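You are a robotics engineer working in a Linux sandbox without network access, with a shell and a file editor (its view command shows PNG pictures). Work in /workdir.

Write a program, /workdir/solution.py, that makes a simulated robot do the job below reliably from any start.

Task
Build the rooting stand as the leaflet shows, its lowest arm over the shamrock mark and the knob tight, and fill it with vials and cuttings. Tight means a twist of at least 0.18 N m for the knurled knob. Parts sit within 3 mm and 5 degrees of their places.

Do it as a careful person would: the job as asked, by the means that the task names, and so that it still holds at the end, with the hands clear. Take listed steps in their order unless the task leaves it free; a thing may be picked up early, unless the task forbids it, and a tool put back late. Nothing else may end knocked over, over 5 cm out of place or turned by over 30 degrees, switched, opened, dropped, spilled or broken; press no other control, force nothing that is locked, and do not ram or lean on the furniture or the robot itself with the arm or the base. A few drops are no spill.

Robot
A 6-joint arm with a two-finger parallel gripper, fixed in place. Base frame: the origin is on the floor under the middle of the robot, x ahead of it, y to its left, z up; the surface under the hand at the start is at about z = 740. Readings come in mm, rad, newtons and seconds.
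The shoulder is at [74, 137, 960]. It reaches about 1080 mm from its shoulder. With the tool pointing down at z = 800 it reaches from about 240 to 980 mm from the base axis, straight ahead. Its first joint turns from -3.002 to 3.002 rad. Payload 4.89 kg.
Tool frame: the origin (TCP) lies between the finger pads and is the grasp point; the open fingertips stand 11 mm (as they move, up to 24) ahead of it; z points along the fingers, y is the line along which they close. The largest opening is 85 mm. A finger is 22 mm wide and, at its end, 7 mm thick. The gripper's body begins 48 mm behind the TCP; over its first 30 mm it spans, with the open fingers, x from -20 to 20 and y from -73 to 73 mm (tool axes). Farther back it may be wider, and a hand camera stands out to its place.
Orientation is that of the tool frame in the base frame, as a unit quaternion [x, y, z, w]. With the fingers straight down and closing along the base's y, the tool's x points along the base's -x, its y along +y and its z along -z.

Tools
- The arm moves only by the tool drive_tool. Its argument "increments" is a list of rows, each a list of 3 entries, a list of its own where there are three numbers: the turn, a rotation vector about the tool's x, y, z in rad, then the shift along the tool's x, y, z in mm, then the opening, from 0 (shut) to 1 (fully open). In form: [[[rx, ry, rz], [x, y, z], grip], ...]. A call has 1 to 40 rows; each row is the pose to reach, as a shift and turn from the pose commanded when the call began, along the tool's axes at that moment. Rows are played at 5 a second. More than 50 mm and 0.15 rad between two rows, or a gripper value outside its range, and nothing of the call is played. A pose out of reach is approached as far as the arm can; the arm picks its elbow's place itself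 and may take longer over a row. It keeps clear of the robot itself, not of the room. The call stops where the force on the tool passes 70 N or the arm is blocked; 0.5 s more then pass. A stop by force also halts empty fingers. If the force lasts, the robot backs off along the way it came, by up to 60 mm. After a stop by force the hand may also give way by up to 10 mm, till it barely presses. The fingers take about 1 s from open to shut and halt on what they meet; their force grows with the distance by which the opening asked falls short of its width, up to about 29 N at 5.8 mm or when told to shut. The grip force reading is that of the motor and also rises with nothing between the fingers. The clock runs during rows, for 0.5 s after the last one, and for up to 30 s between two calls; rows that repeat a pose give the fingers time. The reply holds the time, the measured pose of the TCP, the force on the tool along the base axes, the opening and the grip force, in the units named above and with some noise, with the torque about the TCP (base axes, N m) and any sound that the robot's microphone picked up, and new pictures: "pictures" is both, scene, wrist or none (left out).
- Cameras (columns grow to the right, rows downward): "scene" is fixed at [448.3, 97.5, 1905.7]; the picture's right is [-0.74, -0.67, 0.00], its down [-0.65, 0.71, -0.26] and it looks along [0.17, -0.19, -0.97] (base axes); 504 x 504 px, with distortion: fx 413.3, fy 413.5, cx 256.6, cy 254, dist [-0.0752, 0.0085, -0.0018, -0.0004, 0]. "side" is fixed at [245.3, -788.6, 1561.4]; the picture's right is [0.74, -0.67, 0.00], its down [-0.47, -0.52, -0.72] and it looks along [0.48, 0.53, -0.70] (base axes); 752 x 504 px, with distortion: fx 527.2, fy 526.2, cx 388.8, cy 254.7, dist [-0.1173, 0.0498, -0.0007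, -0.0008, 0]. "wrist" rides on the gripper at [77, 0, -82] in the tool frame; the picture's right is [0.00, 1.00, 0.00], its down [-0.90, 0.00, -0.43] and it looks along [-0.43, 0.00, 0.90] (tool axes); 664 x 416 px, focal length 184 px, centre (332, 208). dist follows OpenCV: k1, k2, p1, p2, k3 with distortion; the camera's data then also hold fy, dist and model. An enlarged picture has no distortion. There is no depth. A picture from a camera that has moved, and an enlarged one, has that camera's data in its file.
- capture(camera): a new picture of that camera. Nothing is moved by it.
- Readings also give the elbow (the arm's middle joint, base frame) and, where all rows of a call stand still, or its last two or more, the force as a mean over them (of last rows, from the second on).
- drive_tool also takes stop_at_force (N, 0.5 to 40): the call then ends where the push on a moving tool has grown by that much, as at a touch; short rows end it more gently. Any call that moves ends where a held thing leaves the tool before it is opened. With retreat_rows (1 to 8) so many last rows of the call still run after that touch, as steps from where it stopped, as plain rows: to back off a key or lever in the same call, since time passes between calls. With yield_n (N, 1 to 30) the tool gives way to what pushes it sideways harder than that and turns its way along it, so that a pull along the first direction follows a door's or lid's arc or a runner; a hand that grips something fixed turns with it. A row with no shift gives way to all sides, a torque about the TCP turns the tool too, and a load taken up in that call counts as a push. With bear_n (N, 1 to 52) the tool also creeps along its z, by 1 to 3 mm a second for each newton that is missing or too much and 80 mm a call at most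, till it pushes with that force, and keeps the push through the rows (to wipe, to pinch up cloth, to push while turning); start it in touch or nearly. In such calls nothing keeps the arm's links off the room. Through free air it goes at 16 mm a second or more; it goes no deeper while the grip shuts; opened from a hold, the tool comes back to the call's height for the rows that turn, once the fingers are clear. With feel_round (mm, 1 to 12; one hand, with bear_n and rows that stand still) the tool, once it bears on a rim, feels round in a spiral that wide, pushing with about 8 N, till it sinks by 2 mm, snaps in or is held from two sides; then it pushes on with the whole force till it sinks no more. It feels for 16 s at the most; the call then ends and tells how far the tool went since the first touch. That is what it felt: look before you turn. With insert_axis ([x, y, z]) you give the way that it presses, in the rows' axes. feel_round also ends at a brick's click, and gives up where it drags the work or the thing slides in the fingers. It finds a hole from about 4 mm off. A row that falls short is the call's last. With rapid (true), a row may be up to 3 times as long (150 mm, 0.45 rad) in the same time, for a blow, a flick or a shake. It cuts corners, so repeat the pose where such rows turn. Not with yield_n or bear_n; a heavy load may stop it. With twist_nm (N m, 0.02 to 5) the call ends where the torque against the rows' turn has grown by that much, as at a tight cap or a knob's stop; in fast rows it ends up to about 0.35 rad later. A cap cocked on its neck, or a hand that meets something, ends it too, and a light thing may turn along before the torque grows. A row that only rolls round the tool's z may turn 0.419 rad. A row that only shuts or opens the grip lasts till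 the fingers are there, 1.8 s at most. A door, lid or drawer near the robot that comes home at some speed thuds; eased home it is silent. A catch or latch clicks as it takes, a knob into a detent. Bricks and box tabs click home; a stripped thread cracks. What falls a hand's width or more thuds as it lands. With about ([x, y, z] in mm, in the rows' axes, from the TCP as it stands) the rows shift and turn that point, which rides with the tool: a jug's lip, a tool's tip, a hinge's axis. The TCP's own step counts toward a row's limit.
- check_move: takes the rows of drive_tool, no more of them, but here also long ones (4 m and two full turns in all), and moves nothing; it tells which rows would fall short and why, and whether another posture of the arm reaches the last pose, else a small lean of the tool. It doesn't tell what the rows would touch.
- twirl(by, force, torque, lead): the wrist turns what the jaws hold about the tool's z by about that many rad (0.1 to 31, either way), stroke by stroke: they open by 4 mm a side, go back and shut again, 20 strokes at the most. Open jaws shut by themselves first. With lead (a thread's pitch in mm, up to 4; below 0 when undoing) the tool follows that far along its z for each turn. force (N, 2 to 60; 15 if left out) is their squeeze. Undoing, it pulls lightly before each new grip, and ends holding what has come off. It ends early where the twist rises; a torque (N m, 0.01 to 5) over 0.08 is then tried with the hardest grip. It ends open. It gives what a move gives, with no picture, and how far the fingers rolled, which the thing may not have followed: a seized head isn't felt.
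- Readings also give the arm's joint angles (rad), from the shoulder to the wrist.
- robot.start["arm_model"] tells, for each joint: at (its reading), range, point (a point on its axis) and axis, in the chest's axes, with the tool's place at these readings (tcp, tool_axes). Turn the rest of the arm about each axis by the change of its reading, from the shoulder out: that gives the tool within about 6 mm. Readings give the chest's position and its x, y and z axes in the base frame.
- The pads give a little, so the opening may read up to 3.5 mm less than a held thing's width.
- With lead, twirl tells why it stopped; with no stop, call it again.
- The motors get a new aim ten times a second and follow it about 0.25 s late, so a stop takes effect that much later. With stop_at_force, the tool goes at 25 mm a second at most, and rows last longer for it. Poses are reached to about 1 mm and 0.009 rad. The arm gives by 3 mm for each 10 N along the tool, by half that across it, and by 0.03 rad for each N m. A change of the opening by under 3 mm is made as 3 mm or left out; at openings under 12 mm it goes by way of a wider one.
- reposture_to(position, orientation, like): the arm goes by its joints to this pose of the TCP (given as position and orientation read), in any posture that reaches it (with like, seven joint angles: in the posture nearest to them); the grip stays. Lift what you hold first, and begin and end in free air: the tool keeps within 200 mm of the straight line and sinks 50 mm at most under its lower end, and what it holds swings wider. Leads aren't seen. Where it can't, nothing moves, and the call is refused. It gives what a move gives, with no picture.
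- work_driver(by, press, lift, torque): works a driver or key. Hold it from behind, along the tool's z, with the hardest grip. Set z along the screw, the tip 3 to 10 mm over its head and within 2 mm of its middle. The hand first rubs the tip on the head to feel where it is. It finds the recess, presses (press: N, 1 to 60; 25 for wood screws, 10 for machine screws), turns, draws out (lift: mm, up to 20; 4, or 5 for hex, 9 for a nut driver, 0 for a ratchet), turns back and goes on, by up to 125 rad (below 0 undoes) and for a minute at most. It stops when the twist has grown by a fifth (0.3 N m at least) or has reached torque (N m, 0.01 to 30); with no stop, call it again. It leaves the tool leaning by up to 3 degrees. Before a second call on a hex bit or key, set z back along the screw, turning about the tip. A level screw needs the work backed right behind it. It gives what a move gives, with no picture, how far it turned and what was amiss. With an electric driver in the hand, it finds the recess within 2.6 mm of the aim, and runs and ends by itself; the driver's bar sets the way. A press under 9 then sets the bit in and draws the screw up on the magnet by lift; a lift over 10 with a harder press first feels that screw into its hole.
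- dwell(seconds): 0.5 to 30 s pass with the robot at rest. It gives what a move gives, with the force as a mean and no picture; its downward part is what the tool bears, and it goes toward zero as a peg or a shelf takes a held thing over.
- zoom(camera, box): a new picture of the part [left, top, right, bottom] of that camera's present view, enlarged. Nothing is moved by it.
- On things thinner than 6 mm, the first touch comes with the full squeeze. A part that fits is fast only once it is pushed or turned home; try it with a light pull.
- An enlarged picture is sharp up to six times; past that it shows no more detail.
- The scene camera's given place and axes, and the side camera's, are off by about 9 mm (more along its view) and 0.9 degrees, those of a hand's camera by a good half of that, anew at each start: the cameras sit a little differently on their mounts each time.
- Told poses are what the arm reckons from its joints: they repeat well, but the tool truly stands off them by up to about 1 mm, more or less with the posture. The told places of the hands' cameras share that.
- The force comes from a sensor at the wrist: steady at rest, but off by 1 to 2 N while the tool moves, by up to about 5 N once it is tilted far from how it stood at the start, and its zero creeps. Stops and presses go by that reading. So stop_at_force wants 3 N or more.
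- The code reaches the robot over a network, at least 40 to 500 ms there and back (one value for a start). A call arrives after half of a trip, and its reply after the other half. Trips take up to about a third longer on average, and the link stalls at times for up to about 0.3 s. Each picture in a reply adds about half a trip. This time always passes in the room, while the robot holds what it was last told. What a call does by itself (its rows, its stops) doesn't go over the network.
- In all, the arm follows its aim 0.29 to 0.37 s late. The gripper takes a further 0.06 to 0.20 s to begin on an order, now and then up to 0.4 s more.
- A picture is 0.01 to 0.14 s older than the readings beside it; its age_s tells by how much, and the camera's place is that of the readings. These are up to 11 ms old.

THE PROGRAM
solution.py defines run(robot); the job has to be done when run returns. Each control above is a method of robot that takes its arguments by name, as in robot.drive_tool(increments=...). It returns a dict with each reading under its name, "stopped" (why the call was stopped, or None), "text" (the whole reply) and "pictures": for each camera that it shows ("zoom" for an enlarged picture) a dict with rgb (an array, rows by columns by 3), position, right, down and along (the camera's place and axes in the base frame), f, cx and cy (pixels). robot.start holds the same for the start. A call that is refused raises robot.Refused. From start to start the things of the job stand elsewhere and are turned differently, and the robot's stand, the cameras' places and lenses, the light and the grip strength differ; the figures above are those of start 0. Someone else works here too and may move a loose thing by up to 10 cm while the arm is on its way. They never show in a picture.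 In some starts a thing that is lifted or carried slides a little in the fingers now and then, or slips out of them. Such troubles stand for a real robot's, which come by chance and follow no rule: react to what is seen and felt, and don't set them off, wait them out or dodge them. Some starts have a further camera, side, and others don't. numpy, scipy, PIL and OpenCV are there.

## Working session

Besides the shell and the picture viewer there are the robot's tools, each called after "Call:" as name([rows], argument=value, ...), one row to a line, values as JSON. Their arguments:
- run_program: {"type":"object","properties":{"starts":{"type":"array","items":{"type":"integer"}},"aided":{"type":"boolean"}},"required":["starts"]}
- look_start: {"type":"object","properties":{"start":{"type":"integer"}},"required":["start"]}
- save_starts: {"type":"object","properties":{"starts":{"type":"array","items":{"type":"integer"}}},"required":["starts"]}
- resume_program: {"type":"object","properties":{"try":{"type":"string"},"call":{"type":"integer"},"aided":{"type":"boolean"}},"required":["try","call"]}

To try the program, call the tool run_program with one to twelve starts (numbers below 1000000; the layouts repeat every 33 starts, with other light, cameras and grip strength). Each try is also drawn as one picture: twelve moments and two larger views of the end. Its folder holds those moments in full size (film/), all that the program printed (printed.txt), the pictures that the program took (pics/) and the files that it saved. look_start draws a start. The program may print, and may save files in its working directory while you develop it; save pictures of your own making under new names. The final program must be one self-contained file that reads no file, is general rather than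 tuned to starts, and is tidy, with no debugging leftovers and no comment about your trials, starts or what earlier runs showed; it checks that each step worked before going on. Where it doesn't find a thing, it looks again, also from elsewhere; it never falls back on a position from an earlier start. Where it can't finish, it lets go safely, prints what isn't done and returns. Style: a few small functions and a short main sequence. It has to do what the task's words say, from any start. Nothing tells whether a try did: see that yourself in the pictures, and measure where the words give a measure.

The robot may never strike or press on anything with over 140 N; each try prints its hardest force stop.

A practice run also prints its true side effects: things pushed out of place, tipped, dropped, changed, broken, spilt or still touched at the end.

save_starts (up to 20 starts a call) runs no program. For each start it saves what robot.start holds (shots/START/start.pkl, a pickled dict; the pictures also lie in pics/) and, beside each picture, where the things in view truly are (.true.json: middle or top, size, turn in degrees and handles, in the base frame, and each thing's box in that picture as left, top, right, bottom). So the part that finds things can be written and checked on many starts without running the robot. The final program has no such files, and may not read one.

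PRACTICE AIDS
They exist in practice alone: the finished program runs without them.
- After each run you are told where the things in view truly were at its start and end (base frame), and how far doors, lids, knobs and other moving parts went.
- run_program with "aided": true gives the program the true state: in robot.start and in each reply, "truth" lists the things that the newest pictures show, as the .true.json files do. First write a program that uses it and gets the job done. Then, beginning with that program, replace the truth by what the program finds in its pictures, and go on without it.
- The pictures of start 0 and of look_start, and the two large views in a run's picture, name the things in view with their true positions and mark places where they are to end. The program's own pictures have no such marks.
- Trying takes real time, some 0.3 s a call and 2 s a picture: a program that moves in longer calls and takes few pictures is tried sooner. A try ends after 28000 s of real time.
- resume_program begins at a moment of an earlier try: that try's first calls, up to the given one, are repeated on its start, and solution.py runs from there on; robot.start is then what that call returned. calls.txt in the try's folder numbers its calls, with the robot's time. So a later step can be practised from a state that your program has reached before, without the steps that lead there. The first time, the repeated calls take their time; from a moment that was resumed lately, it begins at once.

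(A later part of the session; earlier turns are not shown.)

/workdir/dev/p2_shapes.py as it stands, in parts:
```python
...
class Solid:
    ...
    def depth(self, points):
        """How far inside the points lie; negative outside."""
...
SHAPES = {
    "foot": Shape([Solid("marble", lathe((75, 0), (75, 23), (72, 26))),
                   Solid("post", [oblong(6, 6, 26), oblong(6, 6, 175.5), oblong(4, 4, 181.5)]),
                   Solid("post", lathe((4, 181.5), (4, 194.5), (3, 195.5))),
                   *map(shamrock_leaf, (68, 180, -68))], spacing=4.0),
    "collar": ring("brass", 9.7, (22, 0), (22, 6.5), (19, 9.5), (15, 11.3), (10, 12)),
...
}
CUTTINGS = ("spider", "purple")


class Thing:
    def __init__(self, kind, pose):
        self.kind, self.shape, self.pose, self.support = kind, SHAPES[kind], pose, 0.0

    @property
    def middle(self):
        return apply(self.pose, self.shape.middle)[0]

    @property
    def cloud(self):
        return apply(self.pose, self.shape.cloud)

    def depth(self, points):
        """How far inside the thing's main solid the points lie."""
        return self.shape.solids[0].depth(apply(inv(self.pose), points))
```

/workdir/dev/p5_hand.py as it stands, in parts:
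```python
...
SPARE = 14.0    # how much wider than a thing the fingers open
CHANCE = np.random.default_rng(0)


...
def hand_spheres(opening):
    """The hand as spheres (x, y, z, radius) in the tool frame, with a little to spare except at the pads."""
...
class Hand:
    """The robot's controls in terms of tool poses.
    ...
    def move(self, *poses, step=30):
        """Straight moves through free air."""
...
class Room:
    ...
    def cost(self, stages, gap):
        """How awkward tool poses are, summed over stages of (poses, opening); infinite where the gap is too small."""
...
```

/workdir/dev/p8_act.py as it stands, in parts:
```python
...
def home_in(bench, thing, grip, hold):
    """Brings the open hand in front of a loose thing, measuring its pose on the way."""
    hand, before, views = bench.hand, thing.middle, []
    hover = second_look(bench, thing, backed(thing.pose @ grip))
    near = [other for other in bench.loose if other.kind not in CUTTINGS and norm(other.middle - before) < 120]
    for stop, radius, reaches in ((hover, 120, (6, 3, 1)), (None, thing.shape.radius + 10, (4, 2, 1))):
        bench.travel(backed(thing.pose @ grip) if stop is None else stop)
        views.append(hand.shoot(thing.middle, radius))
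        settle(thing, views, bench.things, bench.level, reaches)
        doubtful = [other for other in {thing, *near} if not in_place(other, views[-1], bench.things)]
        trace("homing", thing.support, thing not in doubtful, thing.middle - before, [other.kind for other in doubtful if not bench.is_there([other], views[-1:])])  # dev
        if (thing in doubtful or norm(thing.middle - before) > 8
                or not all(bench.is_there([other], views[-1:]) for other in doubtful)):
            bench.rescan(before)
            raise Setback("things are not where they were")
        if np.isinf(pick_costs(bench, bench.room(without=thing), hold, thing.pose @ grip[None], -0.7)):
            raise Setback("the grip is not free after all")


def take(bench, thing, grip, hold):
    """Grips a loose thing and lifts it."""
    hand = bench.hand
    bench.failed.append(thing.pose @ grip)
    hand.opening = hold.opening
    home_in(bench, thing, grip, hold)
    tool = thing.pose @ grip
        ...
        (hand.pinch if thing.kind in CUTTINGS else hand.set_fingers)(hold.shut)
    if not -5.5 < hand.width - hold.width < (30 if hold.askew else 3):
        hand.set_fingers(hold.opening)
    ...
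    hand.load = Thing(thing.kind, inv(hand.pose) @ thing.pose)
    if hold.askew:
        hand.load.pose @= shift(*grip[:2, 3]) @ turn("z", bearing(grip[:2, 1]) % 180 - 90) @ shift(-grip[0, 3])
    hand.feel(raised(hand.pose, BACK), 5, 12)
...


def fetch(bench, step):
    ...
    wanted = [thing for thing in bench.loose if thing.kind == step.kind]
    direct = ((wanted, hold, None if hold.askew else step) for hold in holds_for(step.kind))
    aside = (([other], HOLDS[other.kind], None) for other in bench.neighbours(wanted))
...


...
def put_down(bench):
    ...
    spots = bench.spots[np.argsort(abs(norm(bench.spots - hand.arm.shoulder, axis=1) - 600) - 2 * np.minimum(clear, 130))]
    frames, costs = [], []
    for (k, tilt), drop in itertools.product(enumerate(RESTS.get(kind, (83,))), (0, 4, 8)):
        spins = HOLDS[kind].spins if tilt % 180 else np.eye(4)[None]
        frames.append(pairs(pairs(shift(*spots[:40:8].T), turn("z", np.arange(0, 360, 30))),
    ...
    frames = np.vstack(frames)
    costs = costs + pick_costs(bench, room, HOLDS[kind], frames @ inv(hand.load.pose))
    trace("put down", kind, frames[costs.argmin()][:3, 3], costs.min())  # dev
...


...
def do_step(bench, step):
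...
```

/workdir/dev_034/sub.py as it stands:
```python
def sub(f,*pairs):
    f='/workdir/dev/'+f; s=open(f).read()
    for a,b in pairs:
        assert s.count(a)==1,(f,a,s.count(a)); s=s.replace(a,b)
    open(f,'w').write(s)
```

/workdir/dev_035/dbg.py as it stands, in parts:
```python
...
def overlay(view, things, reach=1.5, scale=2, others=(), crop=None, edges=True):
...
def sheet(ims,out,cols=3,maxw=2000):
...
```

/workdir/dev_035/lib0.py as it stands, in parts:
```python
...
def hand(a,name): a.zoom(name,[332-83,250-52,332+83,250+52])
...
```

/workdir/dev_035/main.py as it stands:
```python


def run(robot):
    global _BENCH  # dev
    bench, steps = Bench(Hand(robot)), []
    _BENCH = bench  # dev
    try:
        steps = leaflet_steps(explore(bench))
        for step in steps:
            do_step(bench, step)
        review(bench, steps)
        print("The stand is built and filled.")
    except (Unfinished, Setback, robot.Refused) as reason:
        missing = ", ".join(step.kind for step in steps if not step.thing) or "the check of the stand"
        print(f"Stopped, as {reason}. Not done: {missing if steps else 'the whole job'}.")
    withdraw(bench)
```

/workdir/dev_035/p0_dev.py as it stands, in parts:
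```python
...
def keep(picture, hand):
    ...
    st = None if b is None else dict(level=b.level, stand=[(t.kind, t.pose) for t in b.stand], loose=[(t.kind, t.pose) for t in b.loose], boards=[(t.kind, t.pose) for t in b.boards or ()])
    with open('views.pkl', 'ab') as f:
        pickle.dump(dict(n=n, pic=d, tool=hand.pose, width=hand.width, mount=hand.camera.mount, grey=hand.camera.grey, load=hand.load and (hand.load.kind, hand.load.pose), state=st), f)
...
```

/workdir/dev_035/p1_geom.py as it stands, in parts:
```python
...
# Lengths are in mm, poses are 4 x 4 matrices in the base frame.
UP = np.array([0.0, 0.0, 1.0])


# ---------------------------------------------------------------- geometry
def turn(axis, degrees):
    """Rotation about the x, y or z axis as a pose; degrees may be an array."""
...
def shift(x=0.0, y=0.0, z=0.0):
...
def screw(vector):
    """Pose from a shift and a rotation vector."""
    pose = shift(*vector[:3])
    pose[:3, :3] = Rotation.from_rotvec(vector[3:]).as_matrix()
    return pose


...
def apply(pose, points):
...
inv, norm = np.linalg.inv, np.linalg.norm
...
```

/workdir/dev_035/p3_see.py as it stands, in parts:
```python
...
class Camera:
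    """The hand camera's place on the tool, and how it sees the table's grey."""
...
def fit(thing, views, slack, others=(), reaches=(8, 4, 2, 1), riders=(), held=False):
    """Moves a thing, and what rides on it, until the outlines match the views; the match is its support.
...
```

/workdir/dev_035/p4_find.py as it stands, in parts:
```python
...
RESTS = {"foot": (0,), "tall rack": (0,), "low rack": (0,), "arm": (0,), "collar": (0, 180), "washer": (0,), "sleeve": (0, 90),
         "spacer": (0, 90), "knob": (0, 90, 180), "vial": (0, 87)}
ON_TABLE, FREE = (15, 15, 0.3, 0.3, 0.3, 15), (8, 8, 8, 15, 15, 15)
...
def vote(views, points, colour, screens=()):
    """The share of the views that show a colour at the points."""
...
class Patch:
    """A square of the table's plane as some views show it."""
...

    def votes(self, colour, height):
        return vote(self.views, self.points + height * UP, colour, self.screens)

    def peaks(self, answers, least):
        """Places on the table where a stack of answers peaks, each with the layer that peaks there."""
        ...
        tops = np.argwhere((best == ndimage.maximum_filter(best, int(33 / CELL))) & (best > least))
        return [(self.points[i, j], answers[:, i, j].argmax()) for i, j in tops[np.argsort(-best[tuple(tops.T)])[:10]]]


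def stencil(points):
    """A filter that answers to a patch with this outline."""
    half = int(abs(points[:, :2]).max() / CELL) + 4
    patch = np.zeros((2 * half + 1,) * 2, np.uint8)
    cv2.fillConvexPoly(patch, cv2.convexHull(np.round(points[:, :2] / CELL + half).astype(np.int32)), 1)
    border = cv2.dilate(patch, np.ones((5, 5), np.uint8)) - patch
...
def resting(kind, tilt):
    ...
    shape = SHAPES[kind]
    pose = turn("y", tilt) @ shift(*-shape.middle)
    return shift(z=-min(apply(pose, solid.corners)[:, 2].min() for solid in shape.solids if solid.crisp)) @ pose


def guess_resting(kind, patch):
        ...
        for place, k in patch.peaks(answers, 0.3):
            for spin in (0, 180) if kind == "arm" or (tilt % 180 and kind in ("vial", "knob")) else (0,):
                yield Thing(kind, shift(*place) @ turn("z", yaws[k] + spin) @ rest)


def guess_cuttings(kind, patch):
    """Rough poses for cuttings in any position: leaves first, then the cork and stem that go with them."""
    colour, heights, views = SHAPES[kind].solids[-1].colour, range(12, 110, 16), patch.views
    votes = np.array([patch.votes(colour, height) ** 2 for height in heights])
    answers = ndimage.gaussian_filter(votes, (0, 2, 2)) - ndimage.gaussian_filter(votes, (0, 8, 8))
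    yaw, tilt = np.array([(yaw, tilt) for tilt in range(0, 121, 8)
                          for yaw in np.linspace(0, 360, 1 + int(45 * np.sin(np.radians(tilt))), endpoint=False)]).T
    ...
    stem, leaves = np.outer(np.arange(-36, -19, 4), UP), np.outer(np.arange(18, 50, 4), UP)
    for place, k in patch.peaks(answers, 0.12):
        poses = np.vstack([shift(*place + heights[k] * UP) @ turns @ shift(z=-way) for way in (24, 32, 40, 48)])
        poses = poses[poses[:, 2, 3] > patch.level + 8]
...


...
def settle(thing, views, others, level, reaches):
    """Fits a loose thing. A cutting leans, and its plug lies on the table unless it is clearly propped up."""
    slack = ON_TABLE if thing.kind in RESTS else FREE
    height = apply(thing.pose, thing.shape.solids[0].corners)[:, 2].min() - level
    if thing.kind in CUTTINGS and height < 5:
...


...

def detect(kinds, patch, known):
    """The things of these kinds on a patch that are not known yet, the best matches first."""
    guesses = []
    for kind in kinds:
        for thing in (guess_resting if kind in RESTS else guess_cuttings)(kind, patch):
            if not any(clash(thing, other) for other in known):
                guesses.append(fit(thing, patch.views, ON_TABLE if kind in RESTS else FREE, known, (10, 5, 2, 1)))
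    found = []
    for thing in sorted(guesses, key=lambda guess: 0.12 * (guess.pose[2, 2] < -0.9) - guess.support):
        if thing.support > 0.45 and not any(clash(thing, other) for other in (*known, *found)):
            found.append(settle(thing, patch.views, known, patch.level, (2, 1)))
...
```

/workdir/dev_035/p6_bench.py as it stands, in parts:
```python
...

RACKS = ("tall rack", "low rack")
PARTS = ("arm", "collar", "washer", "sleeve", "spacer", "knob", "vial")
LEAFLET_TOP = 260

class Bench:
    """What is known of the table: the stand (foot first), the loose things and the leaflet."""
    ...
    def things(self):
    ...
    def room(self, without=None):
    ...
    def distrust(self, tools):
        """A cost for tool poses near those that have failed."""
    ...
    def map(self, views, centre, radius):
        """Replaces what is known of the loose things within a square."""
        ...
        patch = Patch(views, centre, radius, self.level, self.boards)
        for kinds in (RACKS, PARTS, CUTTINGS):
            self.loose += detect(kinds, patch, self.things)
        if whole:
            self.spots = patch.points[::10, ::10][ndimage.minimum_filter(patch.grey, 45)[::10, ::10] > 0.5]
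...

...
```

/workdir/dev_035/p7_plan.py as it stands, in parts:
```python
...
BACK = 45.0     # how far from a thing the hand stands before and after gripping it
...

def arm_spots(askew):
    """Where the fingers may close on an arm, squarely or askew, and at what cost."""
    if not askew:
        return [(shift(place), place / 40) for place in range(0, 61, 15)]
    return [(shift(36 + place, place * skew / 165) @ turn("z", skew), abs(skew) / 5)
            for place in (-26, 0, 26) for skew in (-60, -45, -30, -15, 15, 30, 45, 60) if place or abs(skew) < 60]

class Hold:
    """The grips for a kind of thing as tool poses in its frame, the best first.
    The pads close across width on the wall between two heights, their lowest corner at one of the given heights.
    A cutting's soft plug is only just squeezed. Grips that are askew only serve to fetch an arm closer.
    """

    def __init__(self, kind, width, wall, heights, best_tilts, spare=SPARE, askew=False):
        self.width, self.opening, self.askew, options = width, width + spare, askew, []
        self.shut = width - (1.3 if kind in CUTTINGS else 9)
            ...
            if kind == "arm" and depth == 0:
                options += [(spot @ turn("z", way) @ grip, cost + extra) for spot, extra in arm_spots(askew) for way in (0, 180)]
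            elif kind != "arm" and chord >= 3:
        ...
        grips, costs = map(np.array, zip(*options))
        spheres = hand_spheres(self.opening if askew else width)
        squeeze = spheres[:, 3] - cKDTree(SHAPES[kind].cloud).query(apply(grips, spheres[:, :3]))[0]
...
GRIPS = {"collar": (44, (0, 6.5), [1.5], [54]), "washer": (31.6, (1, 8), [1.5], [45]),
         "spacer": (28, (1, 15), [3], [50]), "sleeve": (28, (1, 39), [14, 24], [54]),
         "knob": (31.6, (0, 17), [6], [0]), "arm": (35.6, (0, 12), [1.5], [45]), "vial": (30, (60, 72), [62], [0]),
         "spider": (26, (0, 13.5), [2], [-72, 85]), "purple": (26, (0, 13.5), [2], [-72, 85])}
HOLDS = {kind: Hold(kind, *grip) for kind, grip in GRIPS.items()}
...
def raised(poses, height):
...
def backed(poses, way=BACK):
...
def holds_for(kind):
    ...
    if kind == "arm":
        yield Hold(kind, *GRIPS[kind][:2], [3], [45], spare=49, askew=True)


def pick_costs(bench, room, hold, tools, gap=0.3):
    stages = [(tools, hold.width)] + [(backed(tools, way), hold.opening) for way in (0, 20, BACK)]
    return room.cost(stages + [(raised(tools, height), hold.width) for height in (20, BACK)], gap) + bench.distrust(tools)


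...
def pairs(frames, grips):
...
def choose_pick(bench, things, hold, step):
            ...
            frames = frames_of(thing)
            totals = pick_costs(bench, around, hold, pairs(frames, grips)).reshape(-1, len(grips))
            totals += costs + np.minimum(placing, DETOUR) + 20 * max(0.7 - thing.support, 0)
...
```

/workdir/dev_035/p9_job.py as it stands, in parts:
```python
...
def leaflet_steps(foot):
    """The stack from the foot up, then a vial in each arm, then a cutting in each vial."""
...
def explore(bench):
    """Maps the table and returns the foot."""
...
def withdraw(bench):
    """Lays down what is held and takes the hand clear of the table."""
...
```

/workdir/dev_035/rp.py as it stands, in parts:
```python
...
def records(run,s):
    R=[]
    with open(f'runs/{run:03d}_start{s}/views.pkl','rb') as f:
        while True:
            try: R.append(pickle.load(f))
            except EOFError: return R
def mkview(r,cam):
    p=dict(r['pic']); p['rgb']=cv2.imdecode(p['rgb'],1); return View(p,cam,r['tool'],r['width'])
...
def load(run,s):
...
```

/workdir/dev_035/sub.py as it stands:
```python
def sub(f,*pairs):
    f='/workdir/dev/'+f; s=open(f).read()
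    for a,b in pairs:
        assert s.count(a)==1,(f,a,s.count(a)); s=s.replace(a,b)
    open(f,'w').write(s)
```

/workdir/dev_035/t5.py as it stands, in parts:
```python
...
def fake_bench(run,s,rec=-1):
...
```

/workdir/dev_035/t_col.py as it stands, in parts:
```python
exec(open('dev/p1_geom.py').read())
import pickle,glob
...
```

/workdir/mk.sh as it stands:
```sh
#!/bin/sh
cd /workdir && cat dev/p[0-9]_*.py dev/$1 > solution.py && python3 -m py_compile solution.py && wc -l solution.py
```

```bash
cd /workdir && cp -r dev_035 /tmp/dev_035_check 2>/dev/null; python3 - <<'E'
exec(open('dev/sub.py').read())
sub('p1_geom.py',('''    """Pose from a shift and a rotation vector."""
    pose = shift(*vector[:3])
    pose[:3, :3] = Rotation.from_rotvec(vector[3:]).as_matrix()
''','''    """Pose from a shift and a rotation vector; there may be a row of these."""
    pose = shift(*vector.T[:3])
    pose[..., :3, :3] = Rotation.from_rotvec(vector[..., 3:]).as_matrix()
'''),
('''UP = np.array([0.0, 0.0, 1.0])
''','''UP = np.array([0.0, 0.0, 1.0])
CHANCE = np.random.default_rng(0)
'''))
sub('p5_hand.py',('CHANCE = np.random.default_rng(0)\n',''))
sub('p2_shapes.py',('''CUTTINGS = ("spider", "purple")
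''','''RACKS, CUTTINGS = ("tall rack", "low rack"), ("spider", "purple")
PARTS = {"arm": 4, "collar": 1, "washer": 1, "sleeve": 1, "spacer": 3, "knob": 1, "vial": 4}
'''),
('''class Thing:
    def __init__(self, kind, pose):
        self.kind, self.shape, self.pose, self.support = kind, SHAPES[kind], pose, 0.0
''','''class Thing:
    """A shape in a pose. Its support tells how well pictures match it; an odd one does not rest flat on the table."""

    def __init__(self, kind, pose, odd=False):
        self.kind, self.shape, self.pose, self.support = kind, SHAPES[kind], pose, 0.0
        self.odd = odd or kind in CUTTINGS
'''))
sub('p4_find.py',
('''    def votes(self, colour, height):
        return vote(self.views, self.points + height * UP, colour, self.screens)
''','''    def votes(self, colour, height, known=()):
        return vote(self.views, self.points + height * UP, colour, [*self.screens, *known])
'''),
('''        return [(self.points[i, j], answers[:, i, j].argmax()) for i, j in tops[np.argsort(-best[tuple(tops.T)])[:10]]]
''','''        return [(self.points[i, j], answers[:, i, j].argmax()) for i, j in tops[np.argsort(-best[tuple(tops.T)])[:10]]]

    def blobs(self, colour, heights, known=()):
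        """Places above the table where the views agree on a spot of some colour that is none of the known things."""
        votes = np.array([self.votes(colour, height, known) ** 2 for height in heights])
        answers = ndimage.gaussian_filter(votes, (0, 2, 2)) - ndimage.gaussian_filter(votes, (0, 8, 8))
        return [place + heights[k] * UP for place, k in self.peaks(answers, 0.12)]
'''),
('pose = turn("y", tilt) @ shift(*-shape.middle)','pose = turn("x", tilt) @ shift(*-shape.middle)'),
('''            for spin in (0, 180) if kind == "arm" or (tilt % 180 and kind in ("vial", "knob")) else (0,):
                yield Thing(kind, shift(*place) @ turn("z", yaws[k] + spin) @ rest)
''','''            spins = (0, 180) if kind == "arm" or (tilt % 180 and kind in ("vial", "knob")) else (0,)
            for spin, slide in itertools.product(spins, (0, -25, 25) if kind in RACKS else (0,)):
                yield Thing(kind, shift(*place) @ turn("z", yaws[k] + spin) @ shift(slide) @ rest)


def guess_fallen(kind, patch, known):
    """Rough poses for things that may lie anyhow after a fall: those that best fill each spot of their colour."""
    shape = SHAPES[kind]
    body = CHANCE.choice(shape.cloud[shape.solids[0].depth(shape.cloud) < 1], 48) - shape.middle
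    probes = body + np.multiply.outer((-2, 5), np.sign(body) * (abs(body) > 0.7 * abs(body).max(0)))
    for place in patch.blobs(shape.colour, range(8, 70, 12), known)[:4]:
        poses = shift(*place)[None]
        for size in np.geomspace(1, 0.06, 9):
            moves = CHANCE.normal(size=(600, 6)) * np.repeat((0.3 * size * shape.radius, 2 * size ** 1.5), 3)
            poses = np.vstack([poses, poses[np.arange(600) % len(poses)] @ screw(moves)])
            within, around = (vote(patch.views, apply(poses, points), shape.colour, known) for points in probes)
            poses = poses[np.argsort((0.5 * around ** 2 - within ** 2).mean(1))[:15]]
        for flip in (np.eye(4), turn("y", 180)):
            yield Thing(kind, poses[0] @ flip @ shift(*-shape.middle), odd=True)
'''),
('''    colour, heights, views = SHAPES[kind].solids[-1].colour, range(12, 110, 16), patch.views
    votes = np.array([patch.votes(colour, height) ** 2 for height in heights])
    answers = ndimage.gaussian_filter(votes, (0, 2, 2)) - ndimage.gaussian_filter(votes, (0, 8, 8))
''','''    colour, views = SHAPES[kind].solids[-1].colour, patch.views
'''),
('''    for place, k in patch.peaks(answers, 0.12):
        poses = np.vstack([shift(*place + heights[k] * UP) @ turns''','''    for place in patch.blobs(colour, range(12, 110, 16)):
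        poses = np.vstack([shift(*place) @ turns'''),
('    slack = ON_TABLE if thing.kind in RESTS else FREE\n','    slack = FREE if thing.odd else ON_TABLE\n'),
('''def detect(kinds, patch, known):
    """The things of these kinds on a patch that are not known yet, the best matches first."""
    guesses = []
    for kind in kinds:
        for thing in (guess_resting if kind in RESTS else guess_cuttings)(kind, patch):
            if not any(clash(thing, other) for other in known):
                guesses.append(fit(thing, patch.views, ON_TABLE if kind in RESTS else FREE, known, (10, 5, 2, 1)))
    found = []
    for thing in sorted(guesses, key=lambda guess: 0.12 * (guess.pose[2, 2] < -0.9) - guess.support):
        if thing.support > 0.45 and not''','''def confirm(guesses, patch, known, least):
    """The guesses that the views bear out and that are not known yet, the best matches first."""
    guesses = [fit(thing, patch.views, FREE if thing.odd else ON_TABLE, known, (10, 5, 2, 1))
               for thing in guesses if not any(clash(thing, other) for other in known)]
    found = []
    for thing in sorted(guesses, key=lambda guess: 0.12 * (guess.pose[2, 2] < -0.9) - guess.support):
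        if thing.support > least and not'''))
sub('p6_bench.py',('''RACKS = ("tall rack", "low rack")
PARTS = ("arm", "collar", "washer", "sleeve", "spacer", "knob", "vial")
''',''),
('''        for kinds in (RACKS, PARTS, CUTTINGS):
            self.loose += detect(kinds, patch, self.things)
''','''        for kinds, guess in ((RACKS, guess_resting), (PARTS, guess_resting), (CUTTINGS, guess_cuttings)):
            self.loose += confirm([thing for kind in kinds for thing in guess(kind, patch)], patch, self.things, 0.45)
        for kind, count in PARTS.items():
            if sum(thing.kind == kind for thing in self.screens) < count:
                self.loose += confirm(guess_fallen(kind, patch, self.things), patch, self.things, 0.55)
'''))
E
cat > dev/t35.py <<'E'
exec(open('dev/t5.py').read().split('STACK=')[0])
run,s,a,b,cx,cy,rad=map(int,sys.argv[1:8]); kinds=sys.argv[8].split(',')
R=records(run,s); B=fake_bench(run,s,b+1); cam=Camera(); cam.mount,cam.grey=R[b]['mount'],R[b]['grey']; V=[mkview(r,cam) for r in R[a:b+1]]
patch=Patch(V,np.array([cx,cy,B.level]),rad,B.level,B.boards)
for kind in kinds:
  for rep in range(int(sys.argv[9]) if len(sys.argv)>9 else 1):
    t0=time.time(); G=list(guess_fallen(kind,patch,B.things)); t1=time.time()
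    F=confirm(G,patch,B.things,0.55)
    print(kind,'%.0fs'%(t1-t0),[(g.middle.round().tolist(),round(g.support,2)) for g in G],'->',[(f.middle.round(1).tolist(),f.pose[2,:3].round(2).tolist(),round(f.support,2)) for f in F],flush=True)
E
python3 dev/t35.py 35 52 47 50 800 -200 210 arm 4; python3 dev/t35.py 35 52 96 109 600 -300 720 arm 1
```

```text
arm 9s [([1018.0, -314.0, 753.0], np.float64(0.39)), ([1022.0, -309.0, 752.0], np.float64(0.38)), ([949.0, -197.0, 777.0], 0.0), ([954.0, -196.0, 774.0], np.float64(0.26)), ([942.0, -191.0, 777.0], 0.0), ([941.0, -195.0, 770.0], np.float64(0.35)), ([867.0, -224.0, 758.0], np.float64(0.62)), ([869.0, -222.0, 758.0], np.float64(0.56))] -> [([867.2, -224.3, 757.7], [0.02, -0.97, 0.25], np.float64(0.62))]
arm 11s [([1023.0, -304.0, 753.0], np.float64(0.49)), ([1022.0, -305.0, 755.0], np.float64(0.29)), ([938.0, -194.0, 781.0], np.float64(0.38)), ([938.0, -192.0, 781.0], 0.0), ([957.0, -206.0, 755.0], np.float64(0.39)), ([954.0, -212.0, 754.0], np.float64(0.41)), ([867.0, -224.0, 758.0], np.float64(0.63)), ([869.0, -222.0, 758.0], np.float64(0.56))] -> [([867.1, -224.4, 757.7], [0.02, 0.97, -0.25], np.float64(0.63))]
arm 11s [([1001.0, -299.0, 769.0], np.float64(0.35)), ([998.0, -294.0, 777.0], np.float64(0.25)), ([950.0, -194.0, 777.0], np.float64(0.2)), ([944.0, -197.0, 780.0], np.float64(0.22)), ([940.0, -198.0, 769.0], np.float64(0.37)), ([940.0, -196.0, 773.0], 0.0), ([869.0, -222.0, 758.0], np.float64(0.56)), ([867.0, -224.0, 758.0], np.float64(0.63))] -> [([867.3, -224.2, 757.6], [0.02, 0.97, -0.25], np.float64(0.63))]
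arm 12s [([1005.0, -306.0, 766.0], 0.0), ([1021.0, -312.0, 752.0], np.float64(0.66)), ([952.0, -211.0, 755.0], np.float64(0.55)), ([957.0, -212.0, 751.0], np.float64(0.56)), ([931.0, -201.0, 781.0], np.float64(0.36)), ([934.0, -198.0, 780.0], np.float64(0.33)), ([871.0, -222.0, 758.0], np.float64(0.54)), ([867.0, -224.0, 758.0], np.float64(0.63))] -> [([867.2, -224.2, 757.7], [0.02, -0.97, 0.25], np.float64(0.63))]
arm 37s [([431.0, -464.0, 782.0], np.float64(0.08)), ([428.0, -469.0, 791.0], np.float64(0.1)), ([865.0, -220.0, 759.0], np.float64(0.82)), ([864.0, -222.0, 759.0], np.float64(0.9)), ([864.0, -221.0, 759.0], np.float64(0.9)), ([865.0, -220.0, 759.0], np.float64(0.82)), ([377.0, -869.0, 775.0], 0.0), ([377.0, -869.0, 775.0], 0.0)] -> [([863.6, -221.5, 758.6], [0.0, 1.0, -0.0], np.float64(0.9))]
```

```bash
cd /workdir && cat > dev/t36.py <<'E'
exec(open('dev/t5.py').read().split('STACK=')[0])
np.set_printoptions(precision=2,suppress=True,linewidth=200)
R=records(35,52); B=fake_bench(35,52,51); cam=Camera(); cam.mount,cam.grey=R[50]['mount'],R[50]['grey']; V=[mkview(r,cam) for r in R[47:51]]
print([(t.kind,t.middle.round()) for t in B.loose if t.kind=='arm'])
patch=Patch(V,np.array([860,-220,B.level]),120,B.level,B.boards)
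print(patch.blobs('oak',range(8,70,12),B.things))
G=list(guess_fallen('arm',patch,B.things)); G=[g for g in G if norm(g.middle-(864,-222,759))<30]
ims=[]
for g in G:
    print('guess',g.middle,g.pose[2,:3]); fit(g,V,FREE,B.things,(10,5,2,1)); print(g.middle,g.pose[2,:3],g.support)
    fit(g,V,FREE,B.things,(5,2,1)); print(g.middle,g.pose[2,:3],g.support)
g=max(G,key=lambda g:g.support)
sheet([overlay(v,[g],1.5,4,B.things,40) for v in V],'pics/a.png',4)
E
python3 dev/t36.py
```

```text
[('arm', array([ 955., -213.,  747.])), ('arm', array([1021., -313.,  747.]))]
[array([ 932.  , -205.  ,  784.78]), array([ 842.  , -247.  ,  772.78]), array([ 890.  , -190.  ,  772.78]), array([ 977.  , -301.  ,  796.78])]
guess [ 865.62 -223.12  764.55] [-0.03 -0.96  0.29]
[ 867.12 -224.25  757.83] [ 0.02 -0.97  0.25] 0.6233352695402221
[ 867.2  -224.22  757.65] [ 0.02 -0.97  0.25] 0.6257938223777242
guess [ 865.62 -223.12  764.55] [ 0.03 -0.96 -0.29]
[ 871.3  -222.16  758.14] [-0.01 -0.93 -0.36] 0.5500691149046946
[ 870.18 -220.77  757.58] [-0.   -0.97 -0.25] 0.5661502310293297
guess [ 865.75 -222.86  766.2 ] [ 0.11 -0.92  0.38]
[ 867.15 -224.28  757.83] [ 0.02 -0.97  0.25] 0.6168061990088867
[ 867.2  -224.23  757.62] [ 0.02 -0.97  0.25] 0.6247384264267439
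guess [ 865.75 -222.86  766.2 ] [-0.11 -0.92 -0.38]
[ 869.26 -221.79  757.8 ] [-0.01 -0.97 -0.25] 0.5601103980410307
[ 869.03 -222.14  757.59] [-0.   -0.97 -0.25] 0.560909262949665
```

View /workdir/pics/a.png

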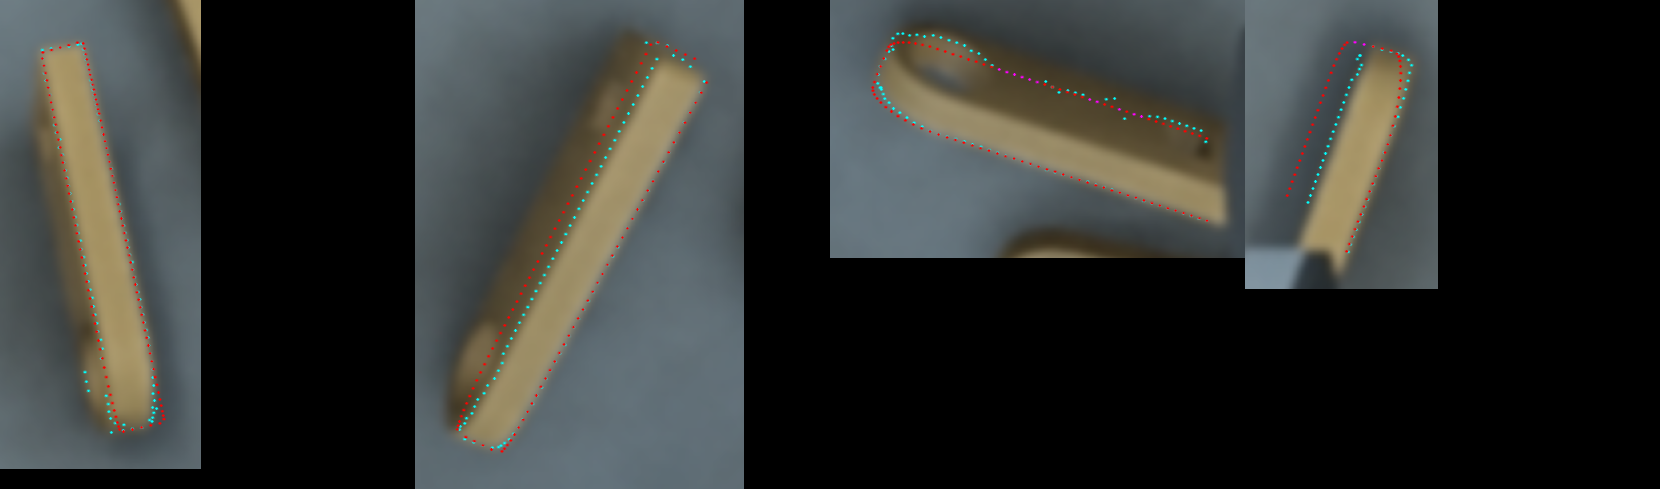

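```bash
cd /workdir && python3 - <<'E'
exec(open('dev/sub.py').read())
sub('p4_find.py',('''        for flip in (np.eye(4), turn("y", 180)):
            yield Thing(kind, poses[0] @ flip @ shift(*-shape.middle), odd=True)
''','''        for flip, roll in itertools.product((0, 180), (0, -20, 20)):
            yield Thing(kind, poses[0] @ turn("y", flip) @ turn("x", roll) @ shift(*-shape.middle), odd=True)
'''),("known)[:4]","known)[:6]"))
E
sed -i "s/\[(g.middle.round().tolist(),round(g.support,2)) for g in G\]/len(G),sorted(float(round(g.support,2)) for g in G)[-3:]/" dev/t35.py
python3 dev/t35.py 35 52 47 50 800 -200 210 arm 3
```

```text
arm 14s 30 [0.71, 0.77, 0.9] -> [([864.2, -221.8, 757.6], [0.01, -1.0, 0.01], np.float64(0.9))]
arm 16s 30 [0.75, 0.78, 0.9] -> [([864.1, -221.8, 757.6], [0.02, 1.0, -0.01], np.float64(0.9))]
arm 15s 30 [0.77, 0.82, 0.9] -> [([864.2, -221.7, 757.6], [0.01, -1.0, 0.01], np.float64(0.9))]
```

```bash
cd /workdir && cat > dev/t37.py <<'E'
exec(open('dev/t5.py').read().split('STACK=')[0])
for a in sys.argv[1:]:
    run,s=map(int,a.split(':')); R=records(run,s)
    n=next(k for k,r in enumerate(R) if r['state']['loose']); B=fake_bench(run,s,n)
    cam=Camera(); cam.mount,cam.grey=R[n]['mount'],R[n]['grey']; V=[mkview(r,cam) for r in R[:n]][::2]
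    patch=Patch(V,B.stand[0].middle*(1,1,0)*.5+np.mean([t.middle for t in B.loose],0)*(.5,.5,0)+B.level*UP,540,B.level,B.boards)
    for kind in PARTS:
        t0=time.time(); gone=next(t for t in B.loose if t.kind==kind); known=[t for t in B.things if t is not gone]
        G=list(guess_fallen(kind,patch,known)); F=confirm(G,patch,known,0.45)
        print(s,kind,'%.0fs'%(time.time()-t0),[(round(float(norm(f.middle-gone.middle)),1),round(float(f.pose[2,2]),2),round(float(f.support),2)) for f in F],flush=True)
E
export OMP_NUM_THREADS=1; (timeout 560 python3 dev/t37.py 35:40 35:36 35:45 > /tmp/a.txt &) ; timeout 560 python3 dev/t37.py 35:47 35:33 35:51 > /tmp/b.txt; sleep 5; cat /tmp/a.txt /tmp/b.txt
```

```text
40 arm 37s [(335.3, 0.73, 0.58), (238.9, 0.31, 0.63), (1.1, 0.9, 0.66)]
40 collar 25s [(0.7, 1.0, 0.71)]
40 washer 39s []
40 sleeve 52s [(1.0, 1.0, 0.95)]
40 spacer 57s [(0.5, -0.04, 0.74)]
40 knob 42s [(4.3, -0.38, 0.73)]
40 vial 31s [(1.0, 1.0, 0.9), (3.7, -0.99, 0.51)]
36 arm 40s [(429.6, 1.0, 0.67), (10.8, -0.47, 0.58)]
36 collar 20s []
36 washer 21s [(1.8, 1.0, 0.77), (288.4, 0.4, 0.49)]
36 sleeve 33s [(1.1, 1.0, 0.87)]
36 spacer 38s []
36 knob 35s [(4.2, -0.36, 0.72)]
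36 vial 52s [(0.3, 1.0, 0.9), (786.1, 1.0, 0.48), (13.3, -1.0, 0.52)]
47 arm 35s [(390.0, -0.09, 0.45)]
47 collar 38s [(1.9, 1.0, 0.83), (524.2, 0.5, 0.46)]
47 washer 33s []
47 sleeve 31s [(0.2, 1.0, 0.86)]
47 spacer 32s [(517.6, 0.6, 0.48)]
47 knob 27s [(10.3, -0.32, 0.77)]
47 vial 32s [(0.3, 1.0, 0.82), (449.4, 0.99, 0.47)]
33 arm 37s [(5.5, 0.92, 0.56), (325.2, 0.33, 0.49)]
33 collar 60s [(1.4, 1.0, 0.75)]
33 washer 47s [(0.3, 1.0, 0.83)]
33 sleeve 58s [(0.2, 1.0, 0.93)]
33 spacer 58s [(0.4, 1.0, 0.89)]
33 knob 59s [(3.5, 0.02, 0.77)]
```

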